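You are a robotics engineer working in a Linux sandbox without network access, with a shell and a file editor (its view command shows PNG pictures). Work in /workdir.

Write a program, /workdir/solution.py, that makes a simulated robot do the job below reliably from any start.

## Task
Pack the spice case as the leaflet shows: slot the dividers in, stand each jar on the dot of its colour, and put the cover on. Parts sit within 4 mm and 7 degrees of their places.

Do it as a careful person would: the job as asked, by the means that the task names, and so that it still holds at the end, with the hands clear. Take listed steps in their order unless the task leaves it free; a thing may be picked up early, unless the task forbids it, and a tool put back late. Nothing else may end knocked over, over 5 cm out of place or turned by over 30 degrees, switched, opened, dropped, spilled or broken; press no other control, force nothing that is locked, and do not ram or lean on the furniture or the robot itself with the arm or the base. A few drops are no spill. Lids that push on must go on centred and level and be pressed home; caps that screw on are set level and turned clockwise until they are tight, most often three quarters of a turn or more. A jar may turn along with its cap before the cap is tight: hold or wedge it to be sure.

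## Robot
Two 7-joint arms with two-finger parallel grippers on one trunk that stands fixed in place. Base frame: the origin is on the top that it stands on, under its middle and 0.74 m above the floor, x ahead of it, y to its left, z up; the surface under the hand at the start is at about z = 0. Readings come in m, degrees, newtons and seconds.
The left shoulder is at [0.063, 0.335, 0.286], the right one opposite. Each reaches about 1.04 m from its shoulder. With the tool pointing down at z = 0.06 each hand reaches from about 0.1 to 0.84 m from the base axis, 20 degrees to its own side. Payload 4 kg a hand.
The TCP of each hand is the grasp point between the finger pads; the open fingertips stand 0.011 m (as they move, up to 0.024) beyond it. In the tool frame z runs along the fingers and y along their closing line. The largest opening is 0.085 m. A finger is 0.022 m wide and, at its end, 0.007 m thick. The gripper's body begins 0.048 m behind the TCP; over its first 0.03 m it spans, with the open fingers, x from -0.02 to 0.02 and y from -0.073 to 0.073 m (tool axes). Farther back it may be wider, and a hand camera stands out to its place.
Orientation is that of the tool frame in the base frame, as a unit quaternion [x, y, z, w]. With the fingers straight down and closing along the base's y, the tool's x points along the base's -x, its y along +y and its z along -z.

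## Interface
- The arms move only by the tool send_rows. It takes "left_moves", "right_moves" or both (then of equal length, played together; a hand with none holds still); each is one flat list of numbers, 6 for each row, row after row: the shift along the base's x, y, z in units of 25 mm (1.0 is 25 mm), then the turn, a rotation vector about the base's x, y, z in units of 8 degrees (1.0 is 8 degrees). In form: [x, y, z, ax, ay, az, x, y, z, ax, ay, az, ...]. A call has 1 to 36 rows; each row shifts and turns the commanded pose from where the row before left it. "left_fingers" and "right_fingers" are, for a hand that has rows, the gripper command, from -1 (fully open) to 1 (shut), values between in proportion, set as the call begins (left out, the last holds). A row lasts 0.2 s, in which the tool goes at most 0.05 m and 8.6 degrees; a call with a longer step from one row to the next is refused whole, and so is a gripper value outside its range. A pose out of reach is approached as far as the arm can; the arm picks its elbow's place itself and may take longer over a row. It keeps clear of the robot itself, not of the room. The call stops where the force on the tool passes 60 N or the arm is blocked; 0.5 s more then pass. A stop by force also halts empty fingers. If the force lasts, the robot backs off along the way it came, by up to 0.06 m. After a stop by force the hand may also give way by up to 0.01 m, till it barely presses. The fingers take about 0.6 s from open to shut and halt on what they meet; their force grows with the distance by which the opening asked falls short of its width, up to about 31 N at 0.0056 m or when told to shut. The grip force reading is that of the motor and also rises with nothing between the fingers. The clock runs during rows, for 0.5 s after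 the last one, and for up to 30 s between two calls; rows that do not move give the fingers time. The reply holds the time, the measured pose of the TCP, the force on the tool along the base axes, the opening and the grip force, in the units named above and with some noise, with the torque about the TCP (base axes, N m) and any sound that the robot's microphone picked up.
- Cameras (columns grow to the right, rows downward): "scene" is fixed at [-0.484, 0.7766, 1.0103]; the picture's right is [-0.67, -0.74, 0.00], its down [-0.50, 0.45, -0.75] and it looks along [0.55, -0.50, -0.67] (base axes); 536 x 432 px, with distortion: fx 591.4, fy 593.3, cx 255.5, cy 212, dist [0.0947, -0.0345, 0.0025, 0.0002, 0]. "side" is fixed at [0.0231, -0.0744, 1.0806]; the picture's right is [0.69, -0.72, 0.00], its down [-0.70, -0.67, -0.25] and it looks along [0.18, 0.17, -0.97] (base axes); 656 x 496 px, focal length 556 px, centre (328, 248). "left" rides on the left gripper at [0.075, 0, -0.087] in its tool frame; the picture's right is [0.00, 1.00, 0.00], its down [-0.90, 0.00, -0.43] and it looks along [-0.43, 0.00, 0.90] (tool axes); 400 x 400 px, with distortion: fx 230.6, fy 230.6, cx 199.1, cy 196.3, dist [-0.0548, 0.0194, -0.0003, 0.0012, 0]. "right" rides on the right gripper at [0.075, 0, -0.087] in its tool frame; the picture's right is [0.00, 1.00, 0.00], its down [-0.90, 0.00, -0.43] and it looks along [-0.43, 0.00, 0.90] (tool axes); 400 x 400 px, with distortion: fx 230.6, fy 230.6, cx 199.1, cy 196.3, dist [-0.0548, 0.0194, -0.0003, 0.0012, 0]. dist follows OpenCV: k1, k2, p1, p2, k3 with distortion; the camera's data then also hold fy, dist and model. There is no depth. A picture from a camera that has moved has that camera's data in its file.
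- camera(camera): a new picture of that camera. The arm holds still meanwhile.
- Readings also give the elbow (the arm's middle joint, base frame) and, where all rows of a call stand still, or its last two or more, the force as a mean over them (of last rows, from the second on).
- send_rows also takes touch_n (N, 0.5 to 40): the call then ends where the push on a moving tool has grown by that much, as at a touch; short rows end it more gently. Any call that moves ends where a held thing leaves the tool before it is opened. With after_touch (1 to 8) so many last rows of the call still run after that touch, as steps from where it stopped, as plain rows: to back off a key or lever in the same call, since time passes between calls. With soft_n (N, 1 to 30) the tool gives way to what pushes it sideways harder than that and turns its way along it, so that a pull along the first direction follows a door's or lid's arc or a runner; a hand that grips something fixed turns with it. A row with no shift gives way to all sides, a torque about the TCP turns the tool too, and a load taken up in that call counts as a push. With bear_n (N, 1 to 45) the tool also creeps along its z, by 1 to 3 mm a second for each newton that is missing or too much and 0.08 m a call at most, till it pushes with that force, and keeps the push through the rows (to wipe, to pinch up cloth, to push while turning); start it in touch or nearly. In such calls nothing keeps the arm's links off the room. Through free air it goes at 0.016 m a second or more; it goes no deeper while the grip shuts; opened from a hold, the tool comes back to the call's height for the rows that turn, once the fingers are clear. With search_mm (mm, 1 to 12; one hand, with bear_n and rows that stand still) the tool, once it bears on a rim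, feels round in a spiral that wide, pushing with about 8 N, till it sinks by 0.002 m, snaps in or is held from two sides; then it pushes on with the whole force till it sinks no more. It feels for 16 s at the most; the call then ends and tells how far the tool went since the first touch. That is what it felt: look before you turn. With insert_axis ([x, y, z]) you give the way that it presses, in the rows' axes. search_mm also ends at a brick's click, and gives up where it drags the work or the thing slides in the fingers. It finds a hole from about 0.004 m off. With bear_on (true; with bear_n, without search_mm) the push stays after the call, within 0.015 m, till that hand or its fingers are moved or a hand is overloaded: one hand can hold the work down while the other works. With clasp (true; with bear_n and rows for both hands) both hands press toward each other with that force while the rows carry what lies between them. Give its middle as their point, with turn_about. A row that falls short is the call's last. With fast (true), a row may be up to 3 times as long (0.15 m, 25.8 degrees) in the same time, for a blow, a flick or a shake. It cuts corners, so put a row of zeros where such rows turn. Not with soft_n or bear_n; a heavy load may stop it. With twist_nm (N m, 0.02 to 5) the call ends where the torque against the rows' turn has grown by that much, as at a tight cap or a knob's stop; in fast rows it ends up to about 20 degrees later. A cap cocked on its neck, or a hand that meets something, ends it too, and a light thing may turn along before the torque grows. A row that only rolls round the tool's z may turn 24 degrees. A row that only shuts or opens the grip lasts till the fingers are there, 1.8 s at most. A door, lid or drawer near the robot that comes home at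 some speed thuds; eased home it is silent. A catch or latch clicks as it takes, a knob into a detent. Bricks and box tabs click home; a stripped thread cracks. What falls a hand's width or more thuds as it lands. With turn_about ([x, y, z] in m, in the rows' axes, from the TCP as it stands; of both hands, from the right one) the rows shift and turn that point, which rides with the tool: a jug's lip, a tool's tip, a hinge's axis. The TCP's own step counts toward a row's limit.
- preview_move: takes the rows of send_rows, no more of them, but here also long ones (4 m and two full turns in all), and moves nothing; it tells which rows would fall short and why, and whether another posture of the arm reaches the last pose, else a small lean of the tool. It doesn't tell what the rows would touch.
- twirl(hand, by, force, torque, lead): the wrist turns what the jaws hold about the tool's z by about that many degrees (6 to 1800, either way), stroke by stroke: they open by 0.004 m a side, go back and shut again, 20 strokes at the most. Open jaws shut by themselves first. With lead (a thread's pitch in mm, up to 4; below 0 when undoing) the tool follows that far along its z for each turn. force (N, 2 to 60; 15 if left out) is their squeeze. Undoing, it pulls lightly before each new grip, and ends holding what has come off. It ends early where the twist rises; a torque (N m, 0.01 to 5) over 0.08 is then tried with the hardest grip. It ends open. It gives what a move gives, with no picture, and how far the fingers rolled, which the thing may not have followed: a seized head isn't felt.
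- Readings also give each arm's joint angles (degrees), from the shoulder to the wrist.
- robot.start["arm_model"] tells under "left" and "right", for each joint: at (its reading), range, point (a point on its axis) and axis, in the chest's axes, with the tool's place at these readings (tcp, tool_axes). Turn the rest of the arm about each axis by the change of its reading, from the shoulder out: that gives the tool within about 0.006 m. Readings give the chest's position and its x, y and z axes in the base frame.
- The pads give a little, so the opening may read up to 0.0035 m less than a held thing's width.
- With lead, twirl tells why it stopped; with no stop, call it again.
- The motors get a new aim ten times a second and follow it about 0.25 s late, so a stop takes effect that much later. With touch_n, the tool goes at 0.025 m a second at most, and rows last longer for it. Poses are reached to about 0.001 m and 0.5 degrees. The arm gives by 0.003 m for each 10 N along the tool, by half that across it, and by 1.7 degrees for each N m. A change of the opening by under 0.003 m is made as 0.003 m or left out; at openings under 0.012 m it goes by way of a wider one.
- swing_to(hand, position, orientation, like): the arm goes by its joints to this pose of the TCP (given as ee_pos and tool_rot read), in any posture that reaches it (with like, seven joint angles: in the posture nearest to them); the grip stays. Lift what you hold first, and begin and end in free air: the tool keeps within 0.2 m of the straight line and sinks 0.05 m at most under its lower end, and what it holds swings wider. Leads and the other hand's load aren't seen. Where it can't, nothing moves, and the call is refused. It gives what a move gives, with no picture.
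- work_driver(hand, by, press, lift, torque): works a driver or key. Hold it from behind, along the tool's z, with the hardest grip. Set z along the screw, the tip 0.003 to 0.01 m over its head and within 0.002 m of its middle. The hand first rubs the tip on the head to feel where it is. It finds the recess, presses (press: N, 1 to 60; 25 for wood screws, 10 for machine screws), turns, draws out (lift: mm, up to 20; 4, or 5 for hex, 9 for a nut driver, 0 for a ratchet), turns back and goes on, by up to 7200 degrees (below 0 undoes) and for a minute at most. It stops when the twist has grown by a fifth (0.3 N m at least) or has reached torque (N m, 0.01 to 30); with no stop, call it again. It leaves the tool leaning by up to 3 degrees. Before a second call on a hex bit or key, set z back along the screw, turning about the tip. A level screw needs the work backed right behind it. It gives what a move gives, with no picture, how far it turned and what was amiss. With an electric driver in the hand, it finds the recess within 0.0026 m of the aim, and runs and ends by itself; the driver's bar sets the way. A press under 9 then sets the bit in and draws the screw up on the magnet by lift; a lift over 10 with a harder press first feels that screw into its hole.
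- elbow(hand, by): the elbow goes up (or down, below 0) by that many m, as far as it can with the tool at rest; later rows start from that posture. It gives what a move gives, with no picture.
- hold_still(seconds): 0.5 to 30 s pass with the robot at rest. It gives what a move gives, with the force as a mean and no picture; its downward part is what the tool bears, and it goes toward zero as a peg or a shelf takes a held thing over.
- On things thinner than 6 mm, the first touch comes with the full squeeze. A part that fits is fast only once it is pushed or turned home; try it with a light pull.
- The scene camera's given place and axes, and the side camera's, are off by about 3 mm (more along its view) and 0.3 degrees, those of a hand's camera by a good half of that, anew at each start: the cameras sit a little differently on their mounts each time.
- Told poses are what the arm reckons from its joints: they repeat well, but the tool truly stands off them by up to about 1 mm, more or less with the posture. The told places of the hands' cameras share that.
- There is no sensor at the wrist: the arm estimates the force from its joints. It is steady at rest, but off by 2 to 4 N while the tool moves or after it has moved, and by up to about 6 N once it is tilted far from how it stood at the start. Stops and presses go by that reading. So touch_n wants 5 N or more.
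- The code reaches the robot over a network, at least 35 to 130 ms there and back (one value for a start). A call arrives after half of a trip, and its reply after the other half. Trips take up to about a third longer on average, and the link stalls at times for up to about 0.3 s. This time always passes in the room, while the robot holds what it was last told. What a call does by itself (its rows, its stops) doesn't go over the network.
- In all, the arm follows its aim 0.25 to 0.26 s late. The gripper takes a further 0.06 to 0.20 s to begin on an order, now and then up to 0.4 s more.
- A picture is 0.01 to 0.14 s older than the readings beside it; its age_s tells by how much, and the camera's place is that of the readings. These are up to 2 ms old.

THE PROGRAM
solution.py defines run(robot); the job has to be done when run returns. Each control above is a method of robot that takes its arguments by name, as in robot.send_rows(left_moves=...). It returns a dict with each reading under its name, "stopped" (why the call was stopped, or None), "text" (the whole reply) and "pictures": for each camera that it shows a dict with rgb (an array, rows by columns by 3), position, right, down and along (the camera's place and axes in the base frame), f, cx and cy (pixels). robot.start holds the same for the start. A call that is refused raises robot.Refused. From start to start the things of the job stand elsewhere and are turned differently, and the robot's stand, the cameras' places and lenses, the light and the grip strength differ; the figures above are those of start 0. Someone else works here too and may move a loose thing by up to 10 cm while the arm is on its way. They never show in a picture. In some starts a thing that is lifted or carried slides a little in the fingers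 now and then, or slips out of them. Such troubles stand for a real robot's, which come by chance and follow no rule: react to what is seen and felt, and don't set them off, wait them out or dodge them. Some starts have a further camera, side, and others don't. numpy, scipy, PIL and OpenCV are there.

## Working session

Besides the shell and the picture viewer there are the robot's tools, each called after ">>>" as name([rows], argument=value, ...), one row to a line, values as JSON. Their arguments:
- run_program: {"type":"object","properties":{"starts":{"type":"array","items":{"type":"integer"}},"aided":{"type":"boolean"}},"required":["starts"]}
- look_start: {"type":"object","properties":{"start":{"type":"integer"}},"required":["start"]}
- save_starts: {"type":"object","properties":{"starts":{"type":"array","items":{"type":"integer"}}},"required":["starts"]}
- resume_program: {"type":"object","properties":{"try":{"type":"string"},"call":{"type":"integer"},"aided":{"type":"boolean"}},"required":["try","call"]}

Start 0 reads:
clock: 0.0
left_ee_pos: [0.5271, 0.4029, 0.3031]
left_tool_rot: [0.0, 1.0, 0.0, 0.001]
left_force: [0.0, 0.0, 0.0]
left_torque: [0.0, 0.0, 0.0]
left_grip_width: 0.0852
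left_finger_force: 0.1
left_joint angles: [29.5, 33.4, 67.8, 79.8, -30.8, 86.7, -143.6]
left_elbow: [0.2709, 0.2209, 0.6339]
right_ee_pos: [0.4564, -0.0534, 0.2672]
right_tool_rot: [0.0, 1.0, 0.0, 0.0]
right_force: [0.0, 0.0, 0.0]
right_torque: [0.0, 0.0, 0.0]
right_grip_width: 0.0852
right_finger_force: 0.0
right_joint angles: [22.0, 27.2, -20.3, 80.2, 9.5, 74.3, 137.2]
right_elbow: [0.2392, -0.2641, 0.661]
chest position: [0.0, -0.0, 0.2857]
chest axes: [[1.0, 0.0, 0.0], [0.0, 1.0, 0.0], [0.0, 0.0, 1.0]]
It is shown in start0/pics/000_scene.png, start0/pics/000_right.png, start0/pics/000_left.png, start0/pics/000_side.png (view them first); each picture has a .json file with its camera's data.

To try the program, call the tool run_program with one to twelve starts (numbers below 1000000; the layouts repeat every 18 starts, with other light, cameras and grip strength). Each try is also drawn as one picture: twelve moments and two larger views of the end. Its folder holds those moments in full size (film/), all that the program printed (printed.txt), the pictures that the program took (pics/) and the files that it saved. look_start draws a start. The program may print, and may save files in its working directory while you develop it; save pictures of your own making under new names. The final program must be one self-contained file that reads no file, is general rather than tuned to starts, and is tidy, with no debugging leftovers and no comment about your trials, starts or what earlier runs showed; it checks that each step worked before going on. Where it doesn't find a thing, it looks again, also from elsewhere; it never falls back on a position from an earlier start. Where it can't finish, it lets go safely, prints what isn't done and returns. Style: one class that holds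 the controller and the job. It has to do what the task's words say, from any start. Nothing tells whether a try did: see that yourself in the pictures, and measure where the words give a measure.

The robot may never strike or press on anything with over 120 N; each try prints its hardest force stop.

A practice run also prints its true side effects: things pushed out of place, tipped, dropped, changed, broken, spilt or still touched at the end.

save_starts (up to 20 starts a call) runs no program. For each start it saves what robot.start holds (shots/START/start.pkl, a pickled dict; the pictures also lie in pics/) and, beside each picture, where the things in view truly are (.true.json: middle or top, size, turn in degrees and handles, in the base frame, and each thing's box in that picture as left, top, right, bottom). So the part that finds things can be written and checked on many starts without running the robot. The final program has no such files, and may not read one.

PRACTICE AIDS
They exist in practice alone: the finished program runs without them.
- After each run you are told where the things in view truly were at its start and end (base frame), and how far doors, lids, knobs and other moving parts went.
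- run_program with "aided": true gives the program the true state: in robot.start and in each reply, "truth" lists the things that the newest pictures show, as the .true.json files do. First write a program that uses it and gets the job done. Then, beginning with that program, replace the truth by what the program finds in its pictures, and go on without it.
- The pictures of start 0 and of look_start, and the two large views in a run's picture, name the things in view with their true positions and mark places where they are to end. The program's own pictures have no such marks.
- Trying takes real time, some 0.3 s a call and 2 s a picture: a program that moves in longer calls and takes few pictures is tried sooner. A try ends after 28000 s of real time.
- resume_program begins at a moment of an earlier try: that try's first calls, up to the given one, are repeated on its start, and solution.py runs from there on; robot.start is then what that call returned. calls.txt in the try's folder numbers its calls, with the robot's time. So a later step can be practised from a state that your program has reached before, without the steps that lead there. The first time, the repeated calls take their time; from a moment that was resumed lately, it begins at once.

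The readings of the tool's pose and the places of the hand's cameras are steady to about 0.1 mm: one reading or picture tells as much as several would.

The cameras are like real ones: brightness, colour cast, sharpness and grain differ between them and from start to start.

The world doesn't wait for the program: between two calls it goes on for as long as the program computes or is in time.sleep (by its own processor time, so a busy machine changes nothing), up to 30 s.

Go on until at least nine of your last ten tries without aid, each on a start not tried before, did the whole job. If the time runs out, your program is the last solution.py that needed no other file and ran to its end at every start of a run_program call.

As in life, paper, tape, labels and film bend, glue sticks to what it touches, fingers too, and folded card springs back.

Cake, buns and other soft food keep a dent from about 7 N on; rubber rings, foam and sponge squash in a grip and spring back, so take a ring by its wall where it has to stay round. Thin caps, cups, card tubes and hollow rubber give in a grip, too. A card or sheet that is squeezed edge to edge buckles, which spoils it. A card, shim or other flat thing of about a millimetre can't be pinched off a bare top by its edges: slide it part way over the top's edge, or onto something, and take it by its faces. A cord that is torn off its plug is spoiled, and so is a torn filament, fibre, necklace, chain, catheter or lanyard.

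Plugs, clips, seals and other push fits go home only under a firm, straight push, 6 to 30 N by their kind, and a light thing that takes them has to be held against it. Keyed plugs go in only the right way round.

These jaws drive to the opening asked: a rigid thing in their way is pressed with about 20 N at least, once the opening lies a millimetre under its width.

```bash
cd /workdir; ls -laR . | head -50; cat start0/pics/*.json; nproc; free -g; python3 -c "import cv2, numpy, scipy; print(cv2.__version__, numpy.__version__, scipy.__version__)"
```

```text
.:
total 16
drwxr-xr-x  4 agent agent 4096 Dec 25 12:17 .
drwxr-xr-x 22 root  root  4096 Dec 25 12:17 ..
drwxr-xr-x  2 agent agent 4096 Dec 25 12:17 pics
drwxr-xr-x  3 agent agent 4096 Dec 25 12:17 start0

./pics:
total 8
drwxr-xr-x 2 agent agent 4096 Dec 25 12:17 .
drwxr-xr-x 4 agent agent 4096 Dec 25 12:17 ..

./start0:
total 12
drwxr-xr-x 3 agent agent 4096 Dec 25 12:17 .
drwxr-xr-x 4 agent agent 4096 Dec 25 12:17 ..
drwxr-xr-x 2 agent agent 4096 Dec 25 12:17 pics

./start0/pics:
total 1448
drwxr-xr-x 2 agent agent   4096 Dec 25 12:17 .
drwxr-xr-x 3 agent agent   4096 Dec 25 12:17 ..
-rw-r--r-- 1 agent agent    272 Jan  1  1970 000_left.json
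-rw-r--r-- 1 agent agent 248300 Jan  1  1970 000_left.png
-rw-r--r-- 1 agent agent    276 Jan  1  1970 000_right.json
-rw-r--r-- 1 agent agent 224037 Jan  1  1970 000_right.png
-rw-r--r-- 1 agent agent    273 Jan  1  1970 000_scene.json
-rw-r--r-- 1 agent agent 381282 Jan  1  1970 000_scene.png
-rw-r--r-- 1 agent agent    197 Jan  1  1970 000_side.json
-rw-r--r-- 1 agent agent 596877 Jan  1  1970 000_side.png
{"position": [0.4511, 0.4026, 0.39], "right": [0.0006, 1.0, 0.0008], "down": [0.9018, -0.0009, 0.4323], "along": [0.4323, 0.0005, -0.9018], "f": 230.6, "cx": 199.1, "cy": 196.3, "fy": 230.6, "dist": [-0.0548, 0.0194, -0.0003, 0.0012, 0], "model": "radial", "age_s": 0.089}{"position": [0.3809, -0.0535, 0.3548], "right": [-0.0001, 1.0, 0.0007], "down": [0.9024, -0.0001, 0.4307], "along": [0.4307, 0.0007, -0.9024], "f": 230.6, "cx": 199.1, "cy": 196.3, "fy": 230.6, "dist": [-0.0548, 0.0194, -0.0003, 0.0012, 0], "model": "radial", "age_s": 0.101}{"position": [-0.484, 0.7766, 1.0103], "right": [-0.6693, -0.743, 0.0], "down": [-0.4952, 0.446, -0.7456], "along": [0.554, -0.499, -0.6664], "f": 591.4, "cx": 255.5, "cy": 212.0, "fy": 593.3, "dist": [0.0947, -0.0345, 0.0025, 0.0002, 0], "model": "radial", "age_s": 0.091}{"position": [0.0231, -0.0744, 1.0806], "right": [0.6939, -0.7201, 0.0], "down": [-0.698, -0.6725, -0.246], "along": [0.1771, 0.1707, -0.9693], "f": 556.3, "cx": 328.0, "cy": 248.0, "age_s": 0.084}2
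               total        used        free      shared  buff/cache   available
Mem:               3           0           3           0           0           3
Swap:              0           0           0
4.12.0 2.3.5 1.16.1
```

View /workdir/start0/pics/000_scene.png

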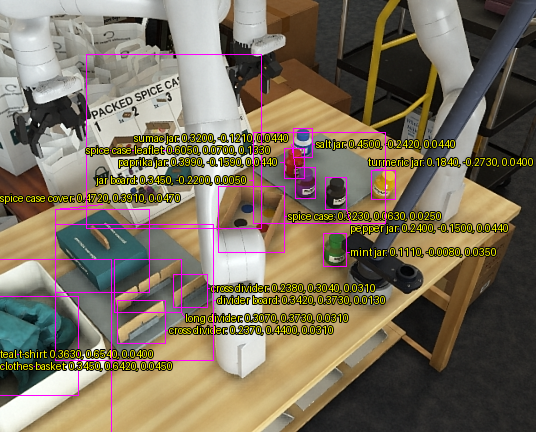

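View /workdir/start0/pics/000_side.png

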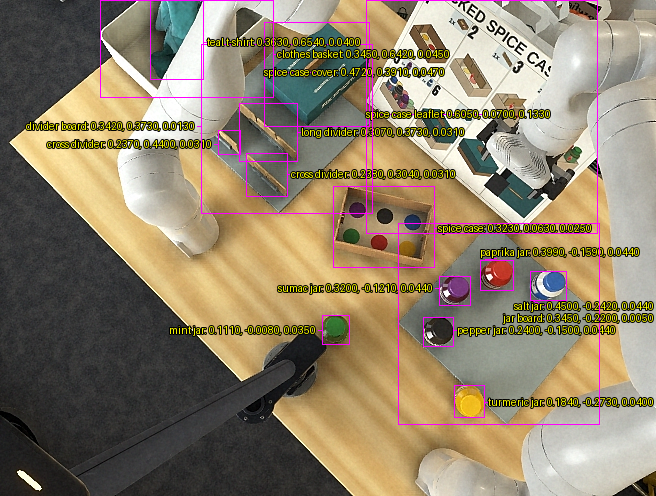

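View /workdir/start0/pics/000_left.png

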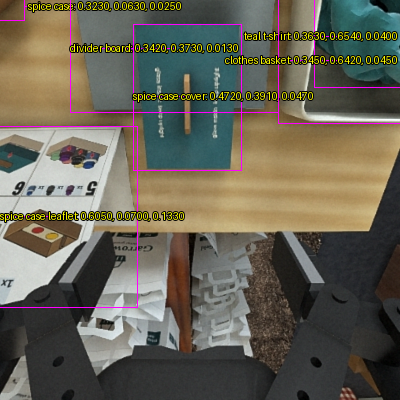

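View /workdir/start0/pics/000_right.png

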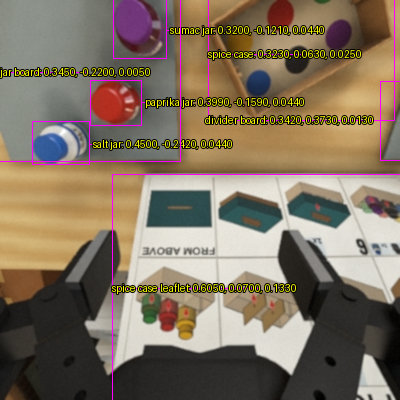

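>>> save_starts(starts=[0,1,2,3,4,5,6,7,8,9,10,11,12,13,14,15,16,17])

```text
shots/0: start.pkl, pics/000_scene.true.json, pics/000_right.true.json, pics/000_left.true.json, pics/000_side.true.json
shots/1: start.pkl, pics/000_scene.true.json, pics/000_right.true.json, pics/000_left.true.json, pics/000_side.true.json
shots/2: start.pkl, pics/000_scene.true.json, pics/000_right.true.json, pics/000_left.true.json, pics/000_side.true.json
shots/3: start.pkl, pics/000_scene.true.json, pics/000_right.true.json, pics/000_left.true.json, pics/000_side.true.json
shots/4: start.pkl, pics/000_scene.true.json, pics/000_right.true.json, pics/000_left.true.json, pics/000_side.true.json
shots/5: start.pkl, pics/000_scene.true.json, pics/000_right.true.json, pics/000_left.true.json, pics/000_side.true.json
shots/6: start.pkl, pics/000_scene.true.json, pics/000_right.true.json, pics/000_left.true.json, pics/000_side.true.json
shots/7: start.pkl, pics/000_scene.true.json, pics/000_right.true.json, pics/000_left.true.json, pics/000_side.true.json
shots/8: start.pkl, pics/000_scene.true.json, pics/000_right.true.json, pics/000_left.true.json, pics/000_side.true.json
shots/9: start.pkl, pics/000_scene.true.json, pics/000_right.true.json, pics/000_left.true.json, pics/000_side.true.json
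shots/10: start.pkl, pics/000_scene.true.json, pics/000_right.true.json, pics/000_left.true.json, pics/000_side.true.json
shots/11: start.pkl, pics/000_scene.true.json, pics/000_right.true.json, pics/000_left.true.json, pics/000_side.true.json
shots/12: start.pkl, pics/000_scene.true.json, pics/000_right.true.json, pics/000_left.true.json, pics/000_side.true.json
shots/13: start.pkl, pics/000_scene.true.json, pics/000_right.true.json, pics/000_left.true.json, pics/000_side.true.json
shots/14: start.pkl, pics/000_scene.true.json, pics/000_right.true.json, pics/000_left.true.json, pics/000_side.true.json
shots/15: start.pkl, pics/000_scene.true.json, pics/000_right.true.json, pics/000_left.true.json, pics/000_side.true.json
shots/16: start.pkl, pics/000_scene.true.json, pics/000_right.true.json, pics/000_left.true.json, pics/000_side.true.json
shots/17: start.pkl, pics/000_scene.true.json, pics/000_right.true.json, pics/000_left.true.json, pics/000_side.true.json
```

```bash
cd /workdir; ls shots/0 shots/0/pics; cat shots/0/pics/000_scene.true.json; echo; python3 -c "
import pickle
d=pickle.load(open('shots/0/start.pkl','rb'))
for k,v in d.items():
    if k=='pictures':
        for c,p in v.items():
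            print(c,{a:(b.shape if hasattr(b,'shape') and b.size>20 else b) for a,b in p.items()})
    else: print(k,':',v)
"
```

```text
shots/0:
pics
start.pkl

shots/0/pics:
000_left.json
000_left.png
000_left.true.json
000_right.json
000_right.png
000_right.true.json
000_scene.json
000_scene.png
000_scene.true.json
000_side.json
000_side.png
000_side.true.json
{"time_s": 0.0, "things": [{"name": "spice case", "centre": [0.323, 0.063, 0.025], "size": [0.175, 0.118, 0.05], "yaw": 121.0, "tilt": 0, "foot_top_z": [0.0, 0.05], "box": [218, 186, 284, 252]}, {"name": "long divider", "centre": [0.307, 0.373, 0.031], "size": [0.166, 0.003, 0.044], "yaw": -90.0, "tilt": 0, "foot_top_z": [0.009, 0.053], "box": [114, 259, 181, 312]}, {"name": "cross divider", "centre": [0.237, 0.44, 0.031], "size": [0.109, 0.003, 0.044], "yaw": -90.0, "tilt": 0, "foot_top_z": [0.009, 0.053], "box": [117, 300, 165, 343]}, {"name": "cross divider", "centre": [0.238, 0.304, 0.031], "size": [0.109, 0.003, 0.044], "yaw": -90.0, "tilt": 0, "foot_top_z": [0.009, 0.053], "box": [173, 274, 207, 307]}, {"name": "turmeric jar", "centre": [0.184, -0.273, 0.04], "size": [0.05, 0.05, 0.07], "yaw": 110.0, "tilt": 14, "foot_top_z": [-0.002, 0.082], "box": [371, 170, 395, 199]}, {"name": "paprika jar", "centre": [0.399, -0.159, 0.044], "size": [0.05, 0.05, 0.07], "yaw": 17.0, "tilt": 0, "foot_top_z": [0.009, 0.079], "box": [284, 148, 304, 178]}, {"name": "mint jar", "centre": [0.111, -0.008, 0.035], "size": [0.05, 0.05, 0.07], "yaw": -18.0, "tilt": 0, "foot_top_z": [0.0, 0.07], "box": [323, 233, 346, 266]}, {"name": "salt jar", "centre": [0.45, -0.242, 0.044], "size": [0.05, 0.05, 0.07], "yaw": -73.0, "tilt": 0, "foot_top_z": [0.009, 0.079], "box": [293, 128, 312, 157]}, {"name": "pepper jar", "centre": [0.24,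 -0.15, 0.044], "size": [0.05, 0.05, 0.07], "yaw": 3.0, "tilt": 0, "foot_top_z": [0.009, 0.079], "box": [325, 177, 346, 209]}, {"name": "sumac jar", "centre": [0.32, -0.121, 0.044], "size": [0.05, 0.05, 0.07], "yaw": -180.0, "tilt": 0, "foot_top_z": [0.009, 0.079], "box": [295, 167, 315, 198]}, {"name": "spice case cover", "centre": [0.472, 0.391, 0.047], "size": [0.184, 0.127, 0.075], "yaw": 0.0, "tilt": 0, "foot_top_z": [0.009, 0.084], "box": [55, 209, 149, 292]}, {"name": "spice case leaflet", "centre": [0.605, 0.07, 0.133], "size": [0.42, 0.193, 0.265], "yaw": -90.0, "tilt": 0, "foot_top_z": [0.0, 0.265], "box": [86, 54, 261, 228]}, {"name": "jar board", "centre": [0.345, -0.22, 0.005], "size": [0.27, 0.28, 0.009], "yaw": -90.0, "tilt": 0, "foot_top_z": [0.0, 0.009], "box": [253, 132, 385, 223]}, {"name": "divider board", "centre": [0.342, 0.373, 0.013], "size": [0.27, 0.28, 0.025], "yaw": -90.0, "tilt": 0, "foot_top_z": [0.0, 0.025], "box": [55, 224, 213, 360]}, {"name": "teal t-shirt", "centre": [0.363, 0.654, 0.04], "corners": [[0.449, 0.695, 0.066], [0.401, 0.747, 0.051], [0.24, 0.645, 0.007], [0.334, 0.541, 0.007]], "top_z": 0.109, "own_corners": [[0.424, 0.68, 0.005], [0.373, 0.633, 0.005], [0.257, 0.666, 0.005], [0.339, 0.694, 0.005]], "lies_open": 0.17, "neck": [0.348, 0.673, 0.083], "box": [-29, 296, 78, 395]}, {"name": "clothes basket", "centre": [0.345, 0.642, 0.045], "size": [0.22, 0.29, 0.09], "yaw": -90.0, "tilt": 0, "foot_top_z": [0.0, 0.09], "box": [-30, 259, 111, 438]}]}
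stopped : None
text : clock: 0.0
left_ee_pos: [0.5271, 0.4029, 0.3031]
left_tool_rot: [0.0, 1.0, 0.0, 0.001]
left_force: [0.0, 0.0, 0.0]
left_torque: [0.0, 0.0, 0.0]
left_grip_width: 0.0852
left_finger_force: 0.1
left_joint angles: [29.5, 33.4, 67.8, 79.8, -30.8, 86.7, -143.6]
left_elbow: [0.2709, 0.2209, 0.6339]
right_ee_pos: [0.4564, -0.0534, 0.2672]
right_tool_rot: [0.0, 1.0, 0.0, 0.0]
right_force: [0.0, 0.0, 0.0]
right_torque: [0.0, 0.0, 0.0]
right_grip_width: 0.0852
right_finger_force: 0.0
right_joint angles: [22.0, 27.2, -20.3, 80.2, 9.5, 74.3, 137.2]
right_elbow: [0.2392, -0.2641, 0.661]
chest position: [0.0, -0.0, 0.2857]
chest axes: [[1.0, 0.0, 0.0], [0.0, 1.0, 0.0], [0.0, 0.0, 1.0]]
clock : 0.0
left_ee_pos : [0.5271, 0.4029, 0.3031]
left_tool_rot : [0.0, 1.0, 0.0, 0.001]
left_force : [0.0, 0.0, 0.0]
left_torque : [0.0, 0.0, 0.0]
left_grip_width : 0.0852
left_finger_force : 0.1
left_joint angles : [29.5, 33.4, 67.8, 79.8, -30.8, 86.7, -143.6]
left_elbow : [0.2709, 0.2209, 0.6339]
right_ee_pos : [0.4564, -0.0534, 0.2672]
right_tool_rot : [0.0, 1.0, 0.0, 0.0]
right_force : [0.0, 0.0, 0.0]
right_torque : [0.0, 0.0, 0.0]
right_grip_width : 0.0852
right_finger_force : 0.0
right_joint angles : [22.0, 27.2, -20.3, 80.2, 9.5, 74.3, 137.2]
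right_elbow : [0.2392, -0.2641, 0.661]
chest position : [0.0, -0.0, 0.2857]
chest axes : [[1.0, 0.0, 0.0], [0.0, 1.0, 0.0], [0.0, 0.0, 1.0]]
scene {'position': array([-0.484 ,  0.7766,  1.0103]), 'right': array([-0.6693, -0.743 ,  0.    ]), 'down': array([-0.4952,  0.446 , -0.7456]), 'along': array([ 0.554 , -0.499 , -0.6664]), 'f': 591.4, 'cx': 255.5, 'cy': 212.0, 'fy': 593.3, 'dist': array([ 0.0947, -0.0345,  0.0025,  0.0002,  0.    ]), 'model': 'radial', 'age_s': 0.091, 'rgb': (432, 536, 3)}
right {'position': array([ 0.3809, -0.0535,  0.3548]), 'right': array([-1.e-04,  1.e+00,  7.e-04]), 'down': array([ 9.024e-01, -1.000e-04,  4.307e-01]), 'along': array([ 4.307e-01,  7.000e-04, -9.024e-01]), 'f': 230.6, 'cx': 199.1, 'cy': 196.3, 'fy': 230.6, 'dist': array([-0.0548,  0.0194, -0.0003,  0.0012,  0.    ]), 'model': 'radial', 'age_s': 0.101, 'rgb': (400, 400, 3)}
left {'position': array([0.4511, 0.4026, 0.39  ]), 'right': array([6.e-04, 1.e+00, 8.e-04]), 'down': array([ 9.018e-01, -9.000e-04,  4.323e-01]), 'along': array([ 4.323e-01,  5.000e-04, -9.018e-01]), 'f': 230.6, 'cx': 199.1, 'cy': 196.3, 'fy': 230.6, 'dist': array([-0.0548,  0.0194, -0.0003,  0.0012,  0.    ]), 'model': 'radial', 'age_s': 0.089, 'rgb': (400, 400, 3)}
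side {'position': array([ 0.0231, -0.0744,  1.0806]), 'right': array([ 0.6939, -0.7201,  0.    ]), 'down': array([-0.698 , -0.6725, -0.246 ]), 'along': array([ 0.1771,  0.1707, -0.9693]), 'f': 556.3, 'cx': 328.0, 'cy': 248.0, 'age_s': 0.084, 'rgb': (496, 656, 3)}
arm_model : {'left': {'at': [29.53, 33.42, 67.83, 79.81, -30.76, 86.66, -143.59], 'range': [[-175.0, 175.0], [-126.0, 126.0], [-175.0, 175.0], [2.0, 145.0], [-175.0, 175.0], [-117.0, 117.0], [-175.0, 175.0]], 'point': [[0.06, 0.33, -0.1283], [0.0626, 0.3347, 0.0], [0.1666, 0.2831, 0.1756], [0.2706, 0.2215, 0.348], [0.4412, 0.3404, 0.3328], [0.5264, 0.403, 0.3268], [0.5268, 0.4029, 0.1594]], 'axis': [[0.0, 0.0, -1.0], [0.4929, 0.8701, 0.0], [0.4793, -0.2715, 0.8346], [-0.4865, 0.7093, 0.5101], [0.8038, 0.5922, -0.0569], [-0.5932, 0.8051, -0.0006], [0.0015, 0.0003, -1.0]], 'slides': [False, False, False, False, False, False, False], 'tcp': [0.527, 0.4029, 0.0173], 'tool_axes': [[-1.0, 0.0005, -0.0015], [0.0005, 1.0, 0.0003], [0.0015, 0.0003, -1.0]]}, 'right': {'at': [21.96, 27.22, -20.32, 80.19, 9.49, 74.27, 137.23], 'range': [[-175.0, 175.0], [-126.0, 126.0], [-175.0, 175.0], [2.0, 145.0], [-175.0, 175.0], [-117.0, 117.0], [-175.0, 175.0]], 'point': [[0.06, -0.33, -0.1283], [0.062, -0.335, 0.0], [0.1536, -0.3049, 0.1871], [0.2388, -0.2641, 0.3752], [0.382, -0.1231, 0.3197], [0.4567, -0.0537, 0.291], [0.4566, -0.0536, 0.1235]], 'axis': [[0.0, 0.0, 1.0], [-0.3739, 0.9275, 0.0], [-0.4242, -0.171, -0.8893], [-0.637, 0.7543, 0.1588], [-0.7065, -0.6537, 0.2711], [-0.6791, 0.734, 0.0001], [0.0001, -0.0001, 1.0]], 'slides': [False, False, False, False, False, False, False], 'tcp': [0.4566, -0.0535, -0.0185], 'tool_axes': [[-1.0, -0.0001, 0.0001], [-0.0001, 1.0, 0.0001], [-0.0001, 0.0001, -1.0]]}}
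```

```bash
cd /workdir; python3 -c "
import json,glob,pickle
for s in range(18):
    th={}
    for f in sorted(glob.glob(f'shots/{s}/pics/*.true.json')):
        for t in json.load(open(f))['things']:
            th[(t['name'],tuple(t['centre']))]=t
    d=pickle.load(open(f'shots/{s}/start.pkl','rb'))
    print('==',s,list(d['pictures']),d['left_ee_pos'],d['right_ee_pos'],d['chest position'],d['arm_model']['left']['point'][0],d['arm_model']['right']['point'][0], d['pictures']['scene']['position'])
    for k,t in sorted(th.items()):
        print('   ',t['name'],t['centre'],t.get('size'),t.get('yaw'),t.get('tilt'))
" > truth.txt; head -150 truth.txt
```

```text
== 0 ['scene', 'right', 'left', 'side'] [0.5271, 0.4029, 0.3031] [0.4564, -0.0534, 0.2672] [0.0, -0.0, 0.2857] [0.06, 0.33, -0.1283] [0.06, -0.33, -0.1283] [-0.484   0.7766  1.0103]
    clothes basket [0.345, 0.642, 0.045] [0.22, 0.29, 0.09] -90.0 0
    cross divider [0.237, 0.44, 0.031] [0.109, 0.003, 0.044] -90.0 0
    cross divider [0.238, 0.304, 0.031] [0.109, 0.003, 0.044] -90.0 0
    divider board [0.342, 0.373, 0.013] [0.27, 0.28, 0.025] -90.0 0
    jar board [0.345, -0.22, 0.005] [0.27, 0.28, 0.009] -90.0 0
    long divider [0.307, 0.373, 0.031] [0.166, 0.003, 0.044] -90.0 0
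    mint jar [0.111, -0.008, 0.035] [0.05, 0.05, 0.07] -18.0 0
    paprika jar [0.399, -0.159, 0.044] [0.05, 0.05, 0.07] 17.0 0
    pepper jar [0.24, -0.15, 0.044] [0.05, 0.05, 0.07] 3.0 0
    salt jar [0.45, -0.242, 0.044] [0.05, 0.05, 0.07] -73.0 0
    spice case [0.323, 0.063, 0.025] [0.175, 0.118, 0.05] 121.0 0
    spice case cover [0.472, 0.391, 0.047] [0.184, 0.127, 0.075] 0.0 0
    spice case leaflet [0.605, 0.07, 0.133] [0.42, 0.193, 0.265] -90.0 0
    sumac jar [0.32, -0.121, 0.044] [0.05, 0.05, 0.07] -180.0 0
    teal t-shirt [0.363, 0.654, 0.04] None None None
    turmeric jar [0.184, -0.273, 0.04] [0.05, 0.05, 0.07] 110.0 14
== 1 ['scene', 'right', 'left', 'side'] [0.5434, 0.0179, 0.3017] [0.2758, -0.7537, 0.2644] [-0.0001, 0.0001, 0.2857] [0.06, 0.33, -0.1283] [0.06, -0.33, -0.1283] [-0.7096 -1.1288  1.3506]
    cross divider [0.235, 0.158, 0.031] [0.109, 0.003, 0.044] -91.0 0
    cross divider [0.238, 0.294, 0.031] [0.109, 0.003, 0.044] -91.0 0
    divider board [0.341, 0.224, 0.013] [0.27, 0.28, 0.025] -91.0 0
    long divider [0.306, 0.225, 0.031] [0.166, 0.003, 0.044] -91.0 0
    mint jar [0.374, -0.571, 0.035] [0.05, 0.05, 0.07] 136.0 0
    paprika jar [0.27, -0.314, 0.044] [0.05, 0.05, 0.07] 51.0 0
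    pepper jar [0.345, -0.467, 0.044] [0.05, 0.05, 0.07] -12.0 0
    salt jar [0.161, -0.518, 0.035] [0.05, 0.05, 0.07] -169.0 0
    spice case [0.347, -0.073, 0.025] [0.175, 0.118, 0.05] -119.0 0
    spice case cover [0.454, 0.233, 0.047] [0.184, 0.127, 0.075] -175.0 0
    spice case leaflet [0.605, -0.08, 0.133] [0.42, 0.193, 0.265] -90.0 0
    sumac jar [0.154, -0.448, 0.025] [0.05, 0.05, 0.07] 96.0 90
    turmeric jar [0.139, -0.151, 0.035] [0.05, 0.05, 0.07] 105.0 0
== 2 ['scene', 'right', 'left', 'side'] [0.4534, 0.0749, 0.3542] [0.4153, -0.3507, 0.334] [-0.0, 0.0001, 0.2859] [0.06, 0.33, -0.1283] [0.06, -0.33, -0.1283] [0.9123 0.0448 0.8593]
    cross divider [0.218, 0.213, 0.031] [0.109, 0.003, 0.044] -91.0 0
    cross divider [0.221, 0.349, 0.031] [0.109, 0.003, 0.044] -91.0 0
    divider board [0.324, 0.279, 0.013] [0.27, 0.28, 0.025] -91.0 0
    jar board [0.343, -0.321, 0.005] [0.27, 0.28, 0.009] -87.0 0
    long divider [0.289, 0.28, 0.031] [0.166, 0.003, 0.044] -91.0 0
    mint jar [0.175, -0.21, 0.04] [0.05, 0.05, 0.07] -104.0 15
    paprika jar [0.357, -0.217, 0.044] [0.05, 0.05, 0.07] -63.0 0
    pepper jar [0.21, -0.376, 0.044] [0.05, 0.05, 0.07] -168.0 0
    salt jar [0.433, -0.434, 0.044] [0.05, 0.05, 0.07] -38.0 0
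    spice case [0.354, -0.023, 0.025] [0.175, 0.118, 0.05] -32.0 0
    spice case cover [0.411, 0.293, 0.047] [0.184, 0.127, 0.075] 11.0 0
    spice case leaflet [0.605, -0.03, 0.133] [0.42, 0.193, 0.265] -90.0 0
    sumac jar [0.455, -0.197, 0.044] [0.05, 0.05, 0.07] 81.0 0
    turmeric jar [0.269, -0.448, 0.044] [0.05, 0.05, 0.07] -103.0 0
== 3 ['scene', 'right', 'left', 'side'] [0.4541, 0.0724, 0.3556] [0.3593, -0.2859, 0.345] [-0.0003, 0.0001, 0.2858] [0.06, 0.33, -0.1283] [0.06, -0.33, -0.1283] [-0.5648 -1.3346  1.1201]
    cross divider [0.24, 0.142, 0.031] [0.109, 0.003, 0.044] -90.0 0
    cross divider [0.24, 0.278, 0.031] [0.109, 0.003, 0.044] -90.0 0
    divider board [0.345, 0.21, 0.013] [0.27, 0.28, 0.025] -90.0 0
    jar board [0.341, -0.376, 0.005] [0.27, 0.28, 0.009] -88.0 0
    long divider [0.31, 0.21, 0.031] [0.166, 0.003, 0.044] -90.0 0
    mint jar [0.061, -0.15, 0.035] [0.05, 0.05, 0.07] -23.0 0
    paprika jar [0.269, -0.259, 0.044] [0.05, 0.05, 0.07] -86.0 0
    pepper jar [0.34, -0.285, 0.044] [0.05, 0.05, 0.07] 111.0 0
    salt jar [0.471, -0.452, 0.044] [0.05, 0.05, 0.07] -101.0 0
    spice case [0.335, -0.084, 0.025] [0.175, 0.118, 0.05] 166.0 0
    spice case cover [0.462, 0.28, 0.047] [0.184, 0.127, 0.075] 14.0 0
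    spice case leaflet [0.605, -0.08, 0.133] [0.42, 0.193, 0.265] -90.0 0
    sumac jar [0.218, -0.382, 0.044] [0.05, 0.05, 0.07] -143.0 0
    turmeric jar [0.291, -0.533, 0.04] [0.05, 0.05, 0.07] -35.0 15
== 4 ['scene', 'right', 'left', 'side'] [0.5399, 0.0602, 0.3021] [0.5267, -0.5426, 0.2654] [0.0001, -0.0002, 0.2857] [0.06, 0.33, -0.1283] [0.06, -0.33, -0.1283] [ 0.8646 -0.4537  0.9288]
    cross divider [0.235, 0.282, 0.031] [0.109, 0.003, 0.044] -87.0 0
    cross divider [0.241, 0.146, 0.031] [0.109, 0.003, 0.044] -87.0 0
    divider board [0.343, 0.219, 0.013] [0.27, 0.28, 0.025] -87.0 0
    jar board [0.332, -0.389, 0.005] [0.27, 0.28, 0.009] -97.0 0
    long divider [0.308, 0.217, 0.031] [0.166, 0.003, 0.044] -87.0 0
    mint jar [0.438, -0.564, 0.039] [0.05, 0.05, 0.07] -135.0 12
    paprika jar [0.196, -0.401, 0.044] [0.05, 0.05, 0.07] -11.0 0
    pepper jar [0.342, -0.304, 0.044] [0.05, 0.05, 0.07] 176.0 0
    salt jar [0.118, -0.176, 0.035] [0.05, 0.05, 0.07] 131.0 0
    spice case [0.36, -0.1, 0.025] [0.175, 0.118, 0.05] -95.0 0
    spice case cover [0.487, 0.263, 0.046] [0.184, 0.127, 0.075] 4.0 5
    spice case leaflet [0.605, -0.08, 0.133] [0.42, 0.193, 0.265] -90.0 0
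    sumac jar [0.583, -0.376, 0.035] [0.05, 0.05, 0.07] 48.0 0
    turmeric jar [0.298, -0.483, 0.044] [0.05, 0.05, 0.07] 24.0 0
== 5 ['scene', 'right', 'left', 'side'] [0.4962, 0.3925, 0.3143] [0.3757, -0.0131, 0.3461] [-0.0001, 0.0, 0.2858] [0.06, 0.33, -0.1283] [0.06, -0.33, -0.1283] [ 0.8145 -0.052   0.9858]
    clothes basket [0.345, 0.692, 0.045] [0.22, 0.29, 0.09] -90.0 0
    cross divider [0.241, 0.348, 0.031] [0.109, 0.003, 0.044] -90.0 0
    cross divider [0.242, 0.484, 0.031] [0.109, 0.003, 0.044] -90.0 0
    divider board [0.347, 0.415, 0.013] [0.27, 0.28, 0.025] -90.0 0
    jar board [0.341, -0.196, 0.005] [0.27, 0.28, 0.009] -90.0 0
    long divider [0.312, 0.415, 0.031] [0.166, 0.003, 0.044] -90.0 0
    mint jar [0.268, -0.136, 0.044] [0.05, 0.05, 0.07] -157.0 0
    paprika jar [0.43, -0.379, 0.035] [0.05, 0.05, 0.07] -137.0 0
    pepper jar [0.062, -0.182, 0.035] [0.05, 0.05, 0.07] -9.0 0
    salt jar [0.405, -0.132, 0.044] [0.05, 0.05, 0.07] -133.0 0
    spice case [0.356, 0.125, 0.025] [0.175, 0.118, 0.05] -43.0 0
    spice case cover [0.415, 0.414, 0.047] [0.184, 0.127, 0.075] -90.0 0
    spice case leaflet [0.605, 0.12, 0.133] [0.42, 0.193, 0.265] -90.0 0
    sumac jar [0.513, -0.208, 0.035] [0.05, 0.05, 0.07] 117.0 0
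    teal t-shirt [0.364, 0.704, 0.04] None None None
    turmeric jar [0.337, -0.271, 0.044] [0.05, 0.05, 0.07] 104.0 0
== 6 ['scene', 'right', 'left', 'side'] [0.4985, 0.2181, 0.296] [0.4392, -0.1347, 0.2635] [0.0, 0.0001, 0.2856] [0.06, 0.33, -0.1283] [0.06, -0.33, -0.1283] [ 0.837  -0.5935  0.6692]
    cross divider [0.24, 0.37, 0.031] [0.109, 0.003, 0.044] -88.0 0
    cross divider [0.245, 0.234, 0.031] [0.109, 0.003, 0.044] -88.0 0
    divider board [0.347, 0.306, 0.013] [0.27, 0.28, 0.025] -88.0 0
    jar board [0.33, -0.254, 0.005] [0.27, 0.28, 0.009] -86.0 0
    long divider [0.312, 0.305, 0.031] [0.166, 0.003, 0.044] -88.0 0
    mint jar [0.274, -0.066, 0.025] [0.05, 0.05, 0.07] 10.0 90
    paprika jar [0.386, -0.09, 0.039] [0.05, 0.05, 0.07] -153.0 13
    pepper jar [0.497, -0.292, 0.039] [0.05, 0.05, 0.07] -47.0 13
    salt jar [0.437, -0.22, 0.044] [0.05, 0.05, 0.07] -80.0 0
    spice case [0.378, 0.054, 0.025] [0.175, 0.118, 0.05] -153.0 0
    spice case cover [0.496, 0.359, 0.046] [0.184, 0.127, 0.075] 154.0 4
    spice case leaflet [0.605, 0.02, 0.133] [0.42, 0.193, 0.265] -90.0 0
    sumac jar [0.199, -0.059, 0.035] [0.05, 0.05, 0.07] -17.0 0
    turmeric jar [0.324, -0.408, 0.04] [0.05, 0.05, 0.07] -75.0 17
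== 7 ['scene', 'right', 'left', 'side'] [0.4193, 0.1873, 0.3127] [0.4254, -0.1757, 0.325] [-0.0001, 0.0, 0.2858] [0.06, 0.33, -0.1283] [0.06, -0.33, -0.1283] [-0.462  -0.9272  0.9136]
    cross divider [0.23, 0.254, 0.031] [0.109, 0.003, 0.044] -95.0 0
    cross divider [0.242, 0.389, 0.031] [0.109, 0.003, 0.044] -95.0 0
    divider board [0.34, 0.312, 0.013] [0.27, 0.28, 0.025] -95.0 0
    jar board [0.345, -0.27, 0.005] [0.27, 0.28, 0.009] -90.0 0
    long divider [0.305, 0.315, 0.031] [0.166, 0.003, 0.044] -95.0 0
    mint jar [0.253, -0.226, 0.044] [0.05, 0.05, 0.07] -22.0 0
    paprika jar [0.196, -0.04, 0.035] [0.05, 0.05, 0.07] 170.0 0
    pepper jar [0.188, -0.304, 0.04] [0.05, 0.05, 0.07] 107.0 18
    salt jar [0.557, -0.443, 0.035] [0.05, 0.05, 0.07] 73.0 0
    spice case [0.371, 0.054, 0.025] [0.175, 0.118, 0.05] 86.0 0
    spice case cover [0.453, 0.328, 0.047] [0.184, 0.127, 0.075] 170.0 0
    spice case leaflet [0.605, 0.02, 0.133] [0.42, 0.193, 0.265] -90.0 0
    sumac jar [0.258, -0.475, 0.035] [0.05, 0.05, 0.07] 77.0 0
    turmeric jar [0.417, -0.157, 0.044] [0.05, 0.05, 0.07] 91.0 0
== 8 ['scene', 'right', 'left', 'side'] [0.538, 0.0759, 0.3543] [0.457, -0.2944, 0.2603] [-0.0001, 0.0001, 0.2858] [0.06, 0.33, -0.1283] [0.06, -0.33, -0.1283] [-0.1628 -0.5098  0.9417]
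    cross divider [0.236, 0.158, 0.031] [0.109, 0.003, 0.044] -93.0 0
    cross divider [0.243, 0.293, 0.031] [0.109, 0.003, 0.044] -93.0 0
    divider board [0.344, 0.22, 0.013] [0.27, 0.28, 0.025] -93.0 0
    jar board [0.293, -0.392, 0.005] [0.27, 0.28, 0.009] -83.0 0
    long divider [0.309, 0.222, 0.031] [0.166, 0.003, 0.044] -93.0 0
    mint jar [0.103, -0.182, 0.035] [0.05, 0.05, 0.07] -133.0 0
    paprika jar [0.392, -0.471, 0.044] [0.05, 0.05, 0.07] 99.0 0
    pepper jar [0.337, -0.231, 0.04] [0.05, 0.05, 0.07] 174.0 16
    salt jar [0.242, -0.309, 0.044] [0.05, 0.05, 0.07] 101.0 0
    spice case [0.328, -0.068, 0.025] [0.175, 0.118, 0.05] 127.0 0
    spice case cover [0.46, 0.266, 0.047] [0.184, 0.127, 0.075] 2.0 0
    spice case leaflet [0.605, -0.08, 0.133] [0.42, 0.193, 0.265] -90.0 0
    sumac jar [0.138, -0.482, 0.039] [0.05, 0.05, 0.07] -33.0 13
    turmeric jar [0.234, -0.465, 0.044] [0.05, 0.05, 0.07] 93.0 0
== 9 ['scene', 'right', 'left', 'side'] [0.5435, 0.0077, 0.2994] [0.4784, -0.429, 0.2546] [-0.0, 0.0001, 0.2859] [0.06, 0.33, -0.1283] [0.06, -0.33, -0.1283] [-0.6413 -1.7449  1.5665]
    cross divider [0.24, 0.142, 0.031] [0.109, 0.003, 0.044] -90.0 0
    cross divider [0.24, 0.278, 0.031] [0.109, 0.003, 0.044] -90.0 0
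    divider board [0.345, 0.21, 0.013] [0.27, 0.28, 0.025] -90.0 0
    jar board [0.345, -0.37, 0.005] [0.27, 0.28, 0.009] -90.0 0
    long divider [0.31, 0.21, 0.031] [0.166, 0.003, 0.044] -90.0 0
    mint jar [0.351, -0.27, 0.044] [0.05, 0.05, 0.07] 123.0 0
    paprika jar [0.43, -0.32, 0.044] [0.05, 0.05, 0.07] -24.0 0
    pepper jar [0.039, -0.177, 0.035] [0.05, 0.05, 0.07] 162.0 0
    salt jar [0.48, -0.524, 0.04] [0.05, 0.05, 0.07] -20.0 16
    spice case [0.336, -0.085, 0.025] [0.175, 0.118, 0.05] 27.0 0
    spice case cover [0.428, 0.278, 0.047] [0.184, 0.127, 0.075] -175.0 0
```

```bash
cd /workdir; mkdir -p view; python3 -c "
import pickle,cv2,numpy as np
for g in range(3):
    ims=[]
    for s in range(g*6,g*6+6):
        d=pickle.load(open(f'shots/{s}/start.pkl','rb'))
        im=d['pictures']['scene']['rgb'][:,:,::-1]
        print(s,im.shape,{k:(v['rgb'].shape,v['f']) for k,v in d['pictures'].items()})
        c=np.zeros((480,640,3),np.uint8); h,w=im.shape[:2]; c[:min(h,480),:min(w,640)]=im[:480,:640]
        cv2.putText(c,str(s),(5,25),0,0.9,(0,0,255),2)
        ims.append(c)
    cv2.imwrite(f'view/scene{g}.png',np.vstack([np.hstack(ims[:3]),np.hstack(ims[3:])]))
"
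```

```text
0 (432, 536, 3) {'scene': ((432, 536, 3), 591.4), 'right': ((400, 400, 3), 230.6), 'left': ((400, 400, 3), 230.6), 'side': ((496, 656, 3), 556.3)}
1 (432, 536, 3) {'scene': ((432, 536, 3), 591.4), 'right': ((400, 400, 3), 230.6), 'left': ((400, 400, 3), 230.6), 'side': ((496, 656, 3), 489.7)}
2 (432, 536, 3) {'scene': ((432, 536, 3), 437.4), 'right': ((400, 400, 3), 230.6), 'left': ((400, 400, 3), 230.6), 'side': ((496, 656, 3), 463.5)}
3 (432, 536, 3) {'scene': ((432, 536, 3), 591.4), 'right': ((400, 400, 3), 230.6), 'left': ((400, 400, 3), 230.6), 'side': ((496, 656, 3), 492.6)}
4 (432, 536, 3) {'scene': ((432, 536, 3), 427.6), 'right': ((400, 400, 3), 230.6), 'left': ((400, 400, 3), 230.6), 'side': ((496, 656, 3), 462.6)}
5 (432, 536, 3) {'scene': ((432, 536, 3), 448.5), 'right': ((400, 400, 3), 230.6), 'left': ((400, 400, 3), 230.6), 'side': ((496, 656, 3), 630.1)}
6 (432, 536, 3) {'scene': ((432, 536, 3), 497.7), 'right': ((400, 400, 3), 230.6), 'left': ((400, 400, 3), 230.6), 'side': ((496, 656, 3), 544.5)}
7 (432, 536, 3) {'scene': ((432, 536, 3), 576.2), 'right': ((400, 400, 3), 230.6), 'left': ((400, 400, 3), 230.6), 'side': ((496, 656, 3), 606.9)}
8 (432, 536, 3) {'scene': ((432, 536, 3), 407.6), 'right': ((400, 400, 3), 230.6), 'left': ((400, 400, 3), 230.6), 'side': ((496, 656, 3), 456.7)}
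9 (432, 536, 3) {'scene': ((432, 536, 3), 591.4), 'right': ((400, 400, 3), 230.6), 'left': ((400, 400, 3), 230.6), 'side': ((496, 656, 3), 485.3)}
10 (432, 536, 3) {'scene': ((432, 536, 3), 591.4), 'right': ((400, 400, 3), 230.6), 'left': ((400, 400, 3), 230.6), 'side': ((496, 656, 3), 581.0)}
11 (432, 536, 3) {'scene': ((432, 536, 3), 591.4), 'right': ((400, 400, 3), 230.6), 'left': ((400, 400, 3), 230.6), 'side': ((496, 656, 3), 681.4)}
12 (432, 536, 3) {'scene': ((432, 536, 3), 431.3), 'right': ((400, 400, 3), 230.6), 'left': ((400, 400, 3), 230.6), 'side': ((496, 656, 3), 559.8)}
13 (432, 536, 3) {'scene': ((432, 536, 3), 430.8), 'right': ((400, 400, 3), 230.6), 'left': ((400, 400, 3), 230.6), 'side': ((496, 656, 3), 593.4)}
14 (432, 536, 3) {'scene': ((432, 536, 3), 393.7), 'right': ((400, 400, 3), 230.6), 'left': ((400, 400, 3), 230.6), 'side': ((496, 656, 3), 681.4)}
15 (432, 536, 3) {'scene': ((432, 536, 3), 591.4), 'right': ((400, 400, 3), 230.6), 'left': ((400, 400, 3), 230.6), 'side': ((496, 656, 3), 499.1)}
16 (432, 536, 3) {'scene': ((432, 536, 3), 591.4), 'right': ((400, 400, 3), 230.6), 'left': ((400, 400, 3), 230.6), 'side': ((496, 656, 3), 582.4)}
17 (432, 536, 3) {'scene': ((432, 536, 3), 591.4), 'right': ((400, 400, 3), 230.6), 'left': ((400, 400, 3), 230.6), 'side': ((496, 656, 3), 595.2)}
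```

```bash
cd /workdir; tail -n +151 truth.txt | sed 's/\[0.05, 0.05, 0.07\]//; s/\[0.06, 0.33, -0.1283\] \[0.06, -0.33, -0.1283\]//; s/\[0.109, 0.003, 0.044\]//; s/\[0.27, 0.28, 0.025\]//;s/\[0.27, 0.28, 0.009\]//;s/\[0.166, 0.003, 0.044\]//;s/\[0.175, 0.118, 0.05\]//;s/\[0.184, 0.127, 0.075\]//;s/\[0.42, 0.193, 0.265\]//'
```

```text
    spice case leaflet [0.604, -0.056, 0.133]  -89.0 0
    sumac jar [0.154, -0.475, 0.025]  84.0 90
    turmeric jar [0.217, -0.576, 0.035]  -23.0 0
== 10 ['scene', 'right', 'left', 'side'] [0.4702, 0.2725, 0.3148] [0.4469, -0.109, 0.2593] [0.0002, -0.0, 0.2858]  [-0.5889 -0.8918  0.8276]
    clothes basket [0.345, 0.592, 0.045] [0.22, 0.29, 0.09] -90.0 0
    cross divider [0.233, 0.248, 0.031]  -94.0 0
    cross divider [0.243, 0.384, 0.031]  -94.0 0
    divider board [0.343, 0.308, 0.013]  -94.0 0
    jar board [0.329, -0.26, 0.005]  -90.0 0
    long divider [0.308, 0.311, 0.031]  -94.0 0
    mint jar [0.444, 0.091, 0.035]  -2.0 0
    paprika jar [0.239, -0.453, 0.035]  -48.0 0
    pepper jar [0.091, 0.094, 0.035]  156.0 0
    salt jar [0.124, -0.053, 0.035]  -47.0 0
    spice case [0.297, -0.005, 0.025]  165.0 0
    spice case cover [0.411, 0.303, 0.047]  -94.0 0
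    spice case leaflet [0.605, 0.02, 0.133]  -90.0 0
    sumac jar [0.258, -0.195, 0.044]  151.0 0
    teal t-shirt [0.364, 0.604, 0.04] None None None
    turmeric jar [0.375, -0.437, 0.035]  -77.0 0
== 11 ['scene', 'right', 'left', 'side'] [0.4649, 0.3547, 0.2659] [0.4448, -0.1158, 0.2986] [0.0002, -0.0001, 0.286]  [-0.5789 -0.7497  1.4637]
    clothes basket [0.345, 0.692, 0.045] [0.22, 0.29, 0.09] -90.0 0
    cross divider [0.212, 0.472, 0.031]  -87.0 0
    cross divider [0.22, 0.336, 0.031]  -87.0 0
    divider board [0.321, 0.41, 0.013]  -87.0 0
    jar board [0.345, -0.17, 0.005]  -90.0 0
    long divider [0.286, 0.408, 0.031]  -87.0 0
    mint jar [0.316, -0.39, 0.035]  -55.0 0
    paprika jar [0.477, -0.211, 0.044]  8.0 0
    pepper jar [0.369, -0.043, 0.044]  -133.0 0
    salt jar [0.255, -0.06, 0.044]  24.0 0
    spice case [0.297, 0.177, 0.025]  7.0 0
    spice case cover [0.477, 0.451, 0.045]  92.0 6
    spice case leaflet [0.602, 0.111, 0.133]  -89.0 0
    sumac jar [0.351, 0.04, 0.035]  162.0 0
    teal t-shirt [0.364, 0.704, 0.04] None None None
    turmeric jar [0.399, -0.297, 0.044]  102.0 0
== 12 ['scene', 'right', 'left', 'side'] [0.471, 0.2721, 0.3154] [0.4206, -0.1865, 0.3301] [0.0001, -0.0, 0.2858]  [1.0185 0.1137 0.7903]
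    clothes basket [0.345, 0.592, 0.045] [0.22, 0.29, 0.09] -90.0 0
    cross divider [0.246, 0.249, 0.031]  -90.0 0
    cross divider [0.246, 0.385, 0.031]  -90.0 0
    divider board [0.351, 0.317, 0.013]  -90.0 0
    jar board [0.345, -0.27, 0.005]  -90.0 0
    long divider [0.316, 0.317, 0.031]  -90.0 0
    mint jar [0.401, -0.11, 0.039]  -3.0 13
    paprika jar [0.219, -0.482, 0.035]  54.0 0
    pepper jar [0.262, -0.101, 0.035]  91.0 0
    salt jar [0.28, -0.246, 0.044]  22.0 0
    spice case [0.303, 0.034, 0.025]  5.0 0
    spice case cover [0.466, 0.367, 0.047]  0.0 0
    spice case leaflet [0.605, 0.02, 0.133]  -90.0 0
    sumac jar [0.087, -0.065, 0.035]  -7.0 0
    teal t-shirt [0.364, 0.604, 0.04] None None None
    turmeric jar [0.47, -0.425, 0.04]  176.0 15
== 13 ['scene', 'right', 'left', 'side'] [0.4622, 0.371, 0.3071] [0.4517, -0.0852, 0.3056] [0.0001, -0.0001, 0.2857]  [0.9788 0.2078 0.864 ]
    clothes basket [0.345, 0.642, 0.045] [0.22, 0.29, 0.09] -90.0 0
    cross divider [0.243, 0.308, 0.031]  -91.0 0
    cross divider [0.245, 0.444, 0.031]  -91.0 0
    divider board [0.349, 0.374, 0.013]  -91.0 0
    jar board [0.345, -0.22, 0.005]  -90.0 0
    long divider [0.314, 0.375, 0.031]  -91.0 0
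    mint jar [0.1, -0.021, 0.035]  -33.0 0
    paprika jar [0.476, -0.419, 0.035]  167.0 0
    pepper jar [0.636, -0.188, 0.035]  108.0 0
    salt jar [0.453, -0.31, 0.044]  -125.0 0
    spice case [0.327, 0.107, 0.025]  -166.0 0
    spice case cover [0.417, 0.373, 0.047]  -91.0 0
    spice case leaflet [0.605, 0.07, 0.133]  -90.0 0
    sumac jar [0.279, -0.319, 0.044]  113.0 0
    teal t-shirt [0.364, 0.654, 0.04] None None None
    turmeric jar [0.325, -0.094, 0.044]  -74.0 0
== 14 ['scene', 'right', 'left', 'side'] [0.4556, 0.0627, 0.2487] [0.4487, -0.3069, 0.3294] [0.0, -0.0, 0.2859]  [-0.1101  0.2845  0.9732]
    cross divider [0.23, 0.289, 0.031]  -89.0 0
    cross divider [0.233, 0.153, 0.031]  -89.0 0
    divider board [0.336, 0.224, 0.013]  -89.0 0
    jar board [0.337, -0.407, 0.005]  -91.0 0
    long divider [0.301, 0.223, 0.031]  -89.0 0
    mint jar [0.246, -0.365, 0.044]  86.0 0
    paprika jar [0.289, -0.533, 0.044]  -40.0 0
    pepper jar [0.363, -0.293, 0.044]  -144.0 0
    salt jar [0.412, -0.515, 0.044]  67.0 0
    spice case [0.364, -0.051, 0.025]  -172.0 0
    spice case cover [0.487, 0.267, 0.046]  -16.0 4
    spice case leaflet [0.604, -0.081, 0.133]  -90.0 0
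    sumac jar [0.205, -0.534, 0.044]  173.0 0
    turmeric jar [0.272, -0.191, 0.035]  -174.0 0
== 15 ['scene', 'right', 'left', 'side'] [0.453, 0.0812, 0.2802] [0.476, -0.2627, 0.3037] [-0.0, 0.0001, 0.2858]  [1.2049 0.4956 0.8819]
    cross divider [0.242, 0.182, 0.031]  -91.0 0
    cross divider [0.243, 0.318, 0.031]  -91.0 0
    divider board [0.347, 0.249, 0.013]  -91.0 0
    jar board [0.333, -0.326, 0.005]  -91.0 0
    long divider [0.312, 0.25, 0.031]  -91.0 0
    mint jar [0.492, -0.379, 0.04]  -143.0 15
    paprika jar [0.194, -0.422, 0.044]  -153.0 0
    pepper jar [0.209, -0.204, 0.044]  -63.0 0
    salt jar [0.423, -0.458, 0.044]  12.0 0
    spice case [0.309, -0.037, 0.025]  90.0 0
    spice case cover [0.469, 0.292, 0.047]  -164.0 0
    spice case leaflet [0.605, -0.03, 0.133]  -90.0 0
    sumac jar [0.214, -0.291, 0.044]  90.0 0
    turmeric jar [0.333, -0.408, 0.044]  147.0 0
== 16 ['scene', 'right', 'left', 'side'] [0.3763, -0.0131, 0.278] [0.4645, -0.4484, 0.3246] [-0.0001, -0.0001, 0.2856]  [-0.5042 -1.3162  1.0418]
    cross divider [0.226, 0.322, 0.031]  -85.0 0
    cross divider [0.237, 0.187, 0.031]  -85.0 0
    divider board [0.336, 0.263, 0.013]  -85.0 0
    jar board [0.337, -0.364, 0.005]  -90.0 0
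    long divider [0.301, 0.26, 0.031]  -85.0 0
    mint jar [0.142, -0.396, 0.025]  88.0 90
    paprika jar [0.09, 0.025, 0.035]  -14.0 0
    pepper jar [0.443, -0.366, 0.044]  -174.0 0
    salt jar [0.459, -0.277, 0.044]  -91.0 0
    spice case [0.341, -0.085, 0.025]  -86.0 0
    spice case cover [0.454, 0.305, 0.047]  -77.0 0
    spice case leaflet [0.605, -0.03, 0.133]  -90.0 0
    sumac jar [0.015, -0.095, 0.035]  153.0 0
    turmeric jar [0.206, -0.483, 0.044]  -23.0 0
== 17 ['scene', 'right', 'left', 'side'] [0.4227, 0.1786, 0.3164] [0.5348, -0.2415, 0.2638] [-0.0002, 0.0001, 0.2856]  [-0.4897  0.8653  0.8078]
    cross divider [0.235, 0.378, 0.031]  -88.0 0
    cross divider [0.239, 0.242, 0.031]  -88.0 0
    divider board [0.342, 0.313, 0.013]  -88.0 0
    jar board [0.308, -0.29, 0.005]  -91.0 0
    long divider [0.307, 0.312, 0.031]  -88.0 0
    mint jar [0.153, -0.334, 0.041]  122.0 23
    paprika jar [0.405, -0.28, 0.044]  30.0 0
    pepper jar [0.286, -0.182, 0.044]  74.0 0
    salt jar [0.345, -0.419, 0.044]  35.0 0
    spice case [0.306, -0.009, 0.025]  -95.0 0
    spice case cover [0.408, 0.342, 0.047]  -89.0 0
    spice case leaflet [0.604, 0.044, 0.133]  -89.0 0
    sumac jar [0.357, -0.158, 0.044]  -84.0 0
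    turmeric jar [0.187, -0.135, 0.04]  -87.0 17
```

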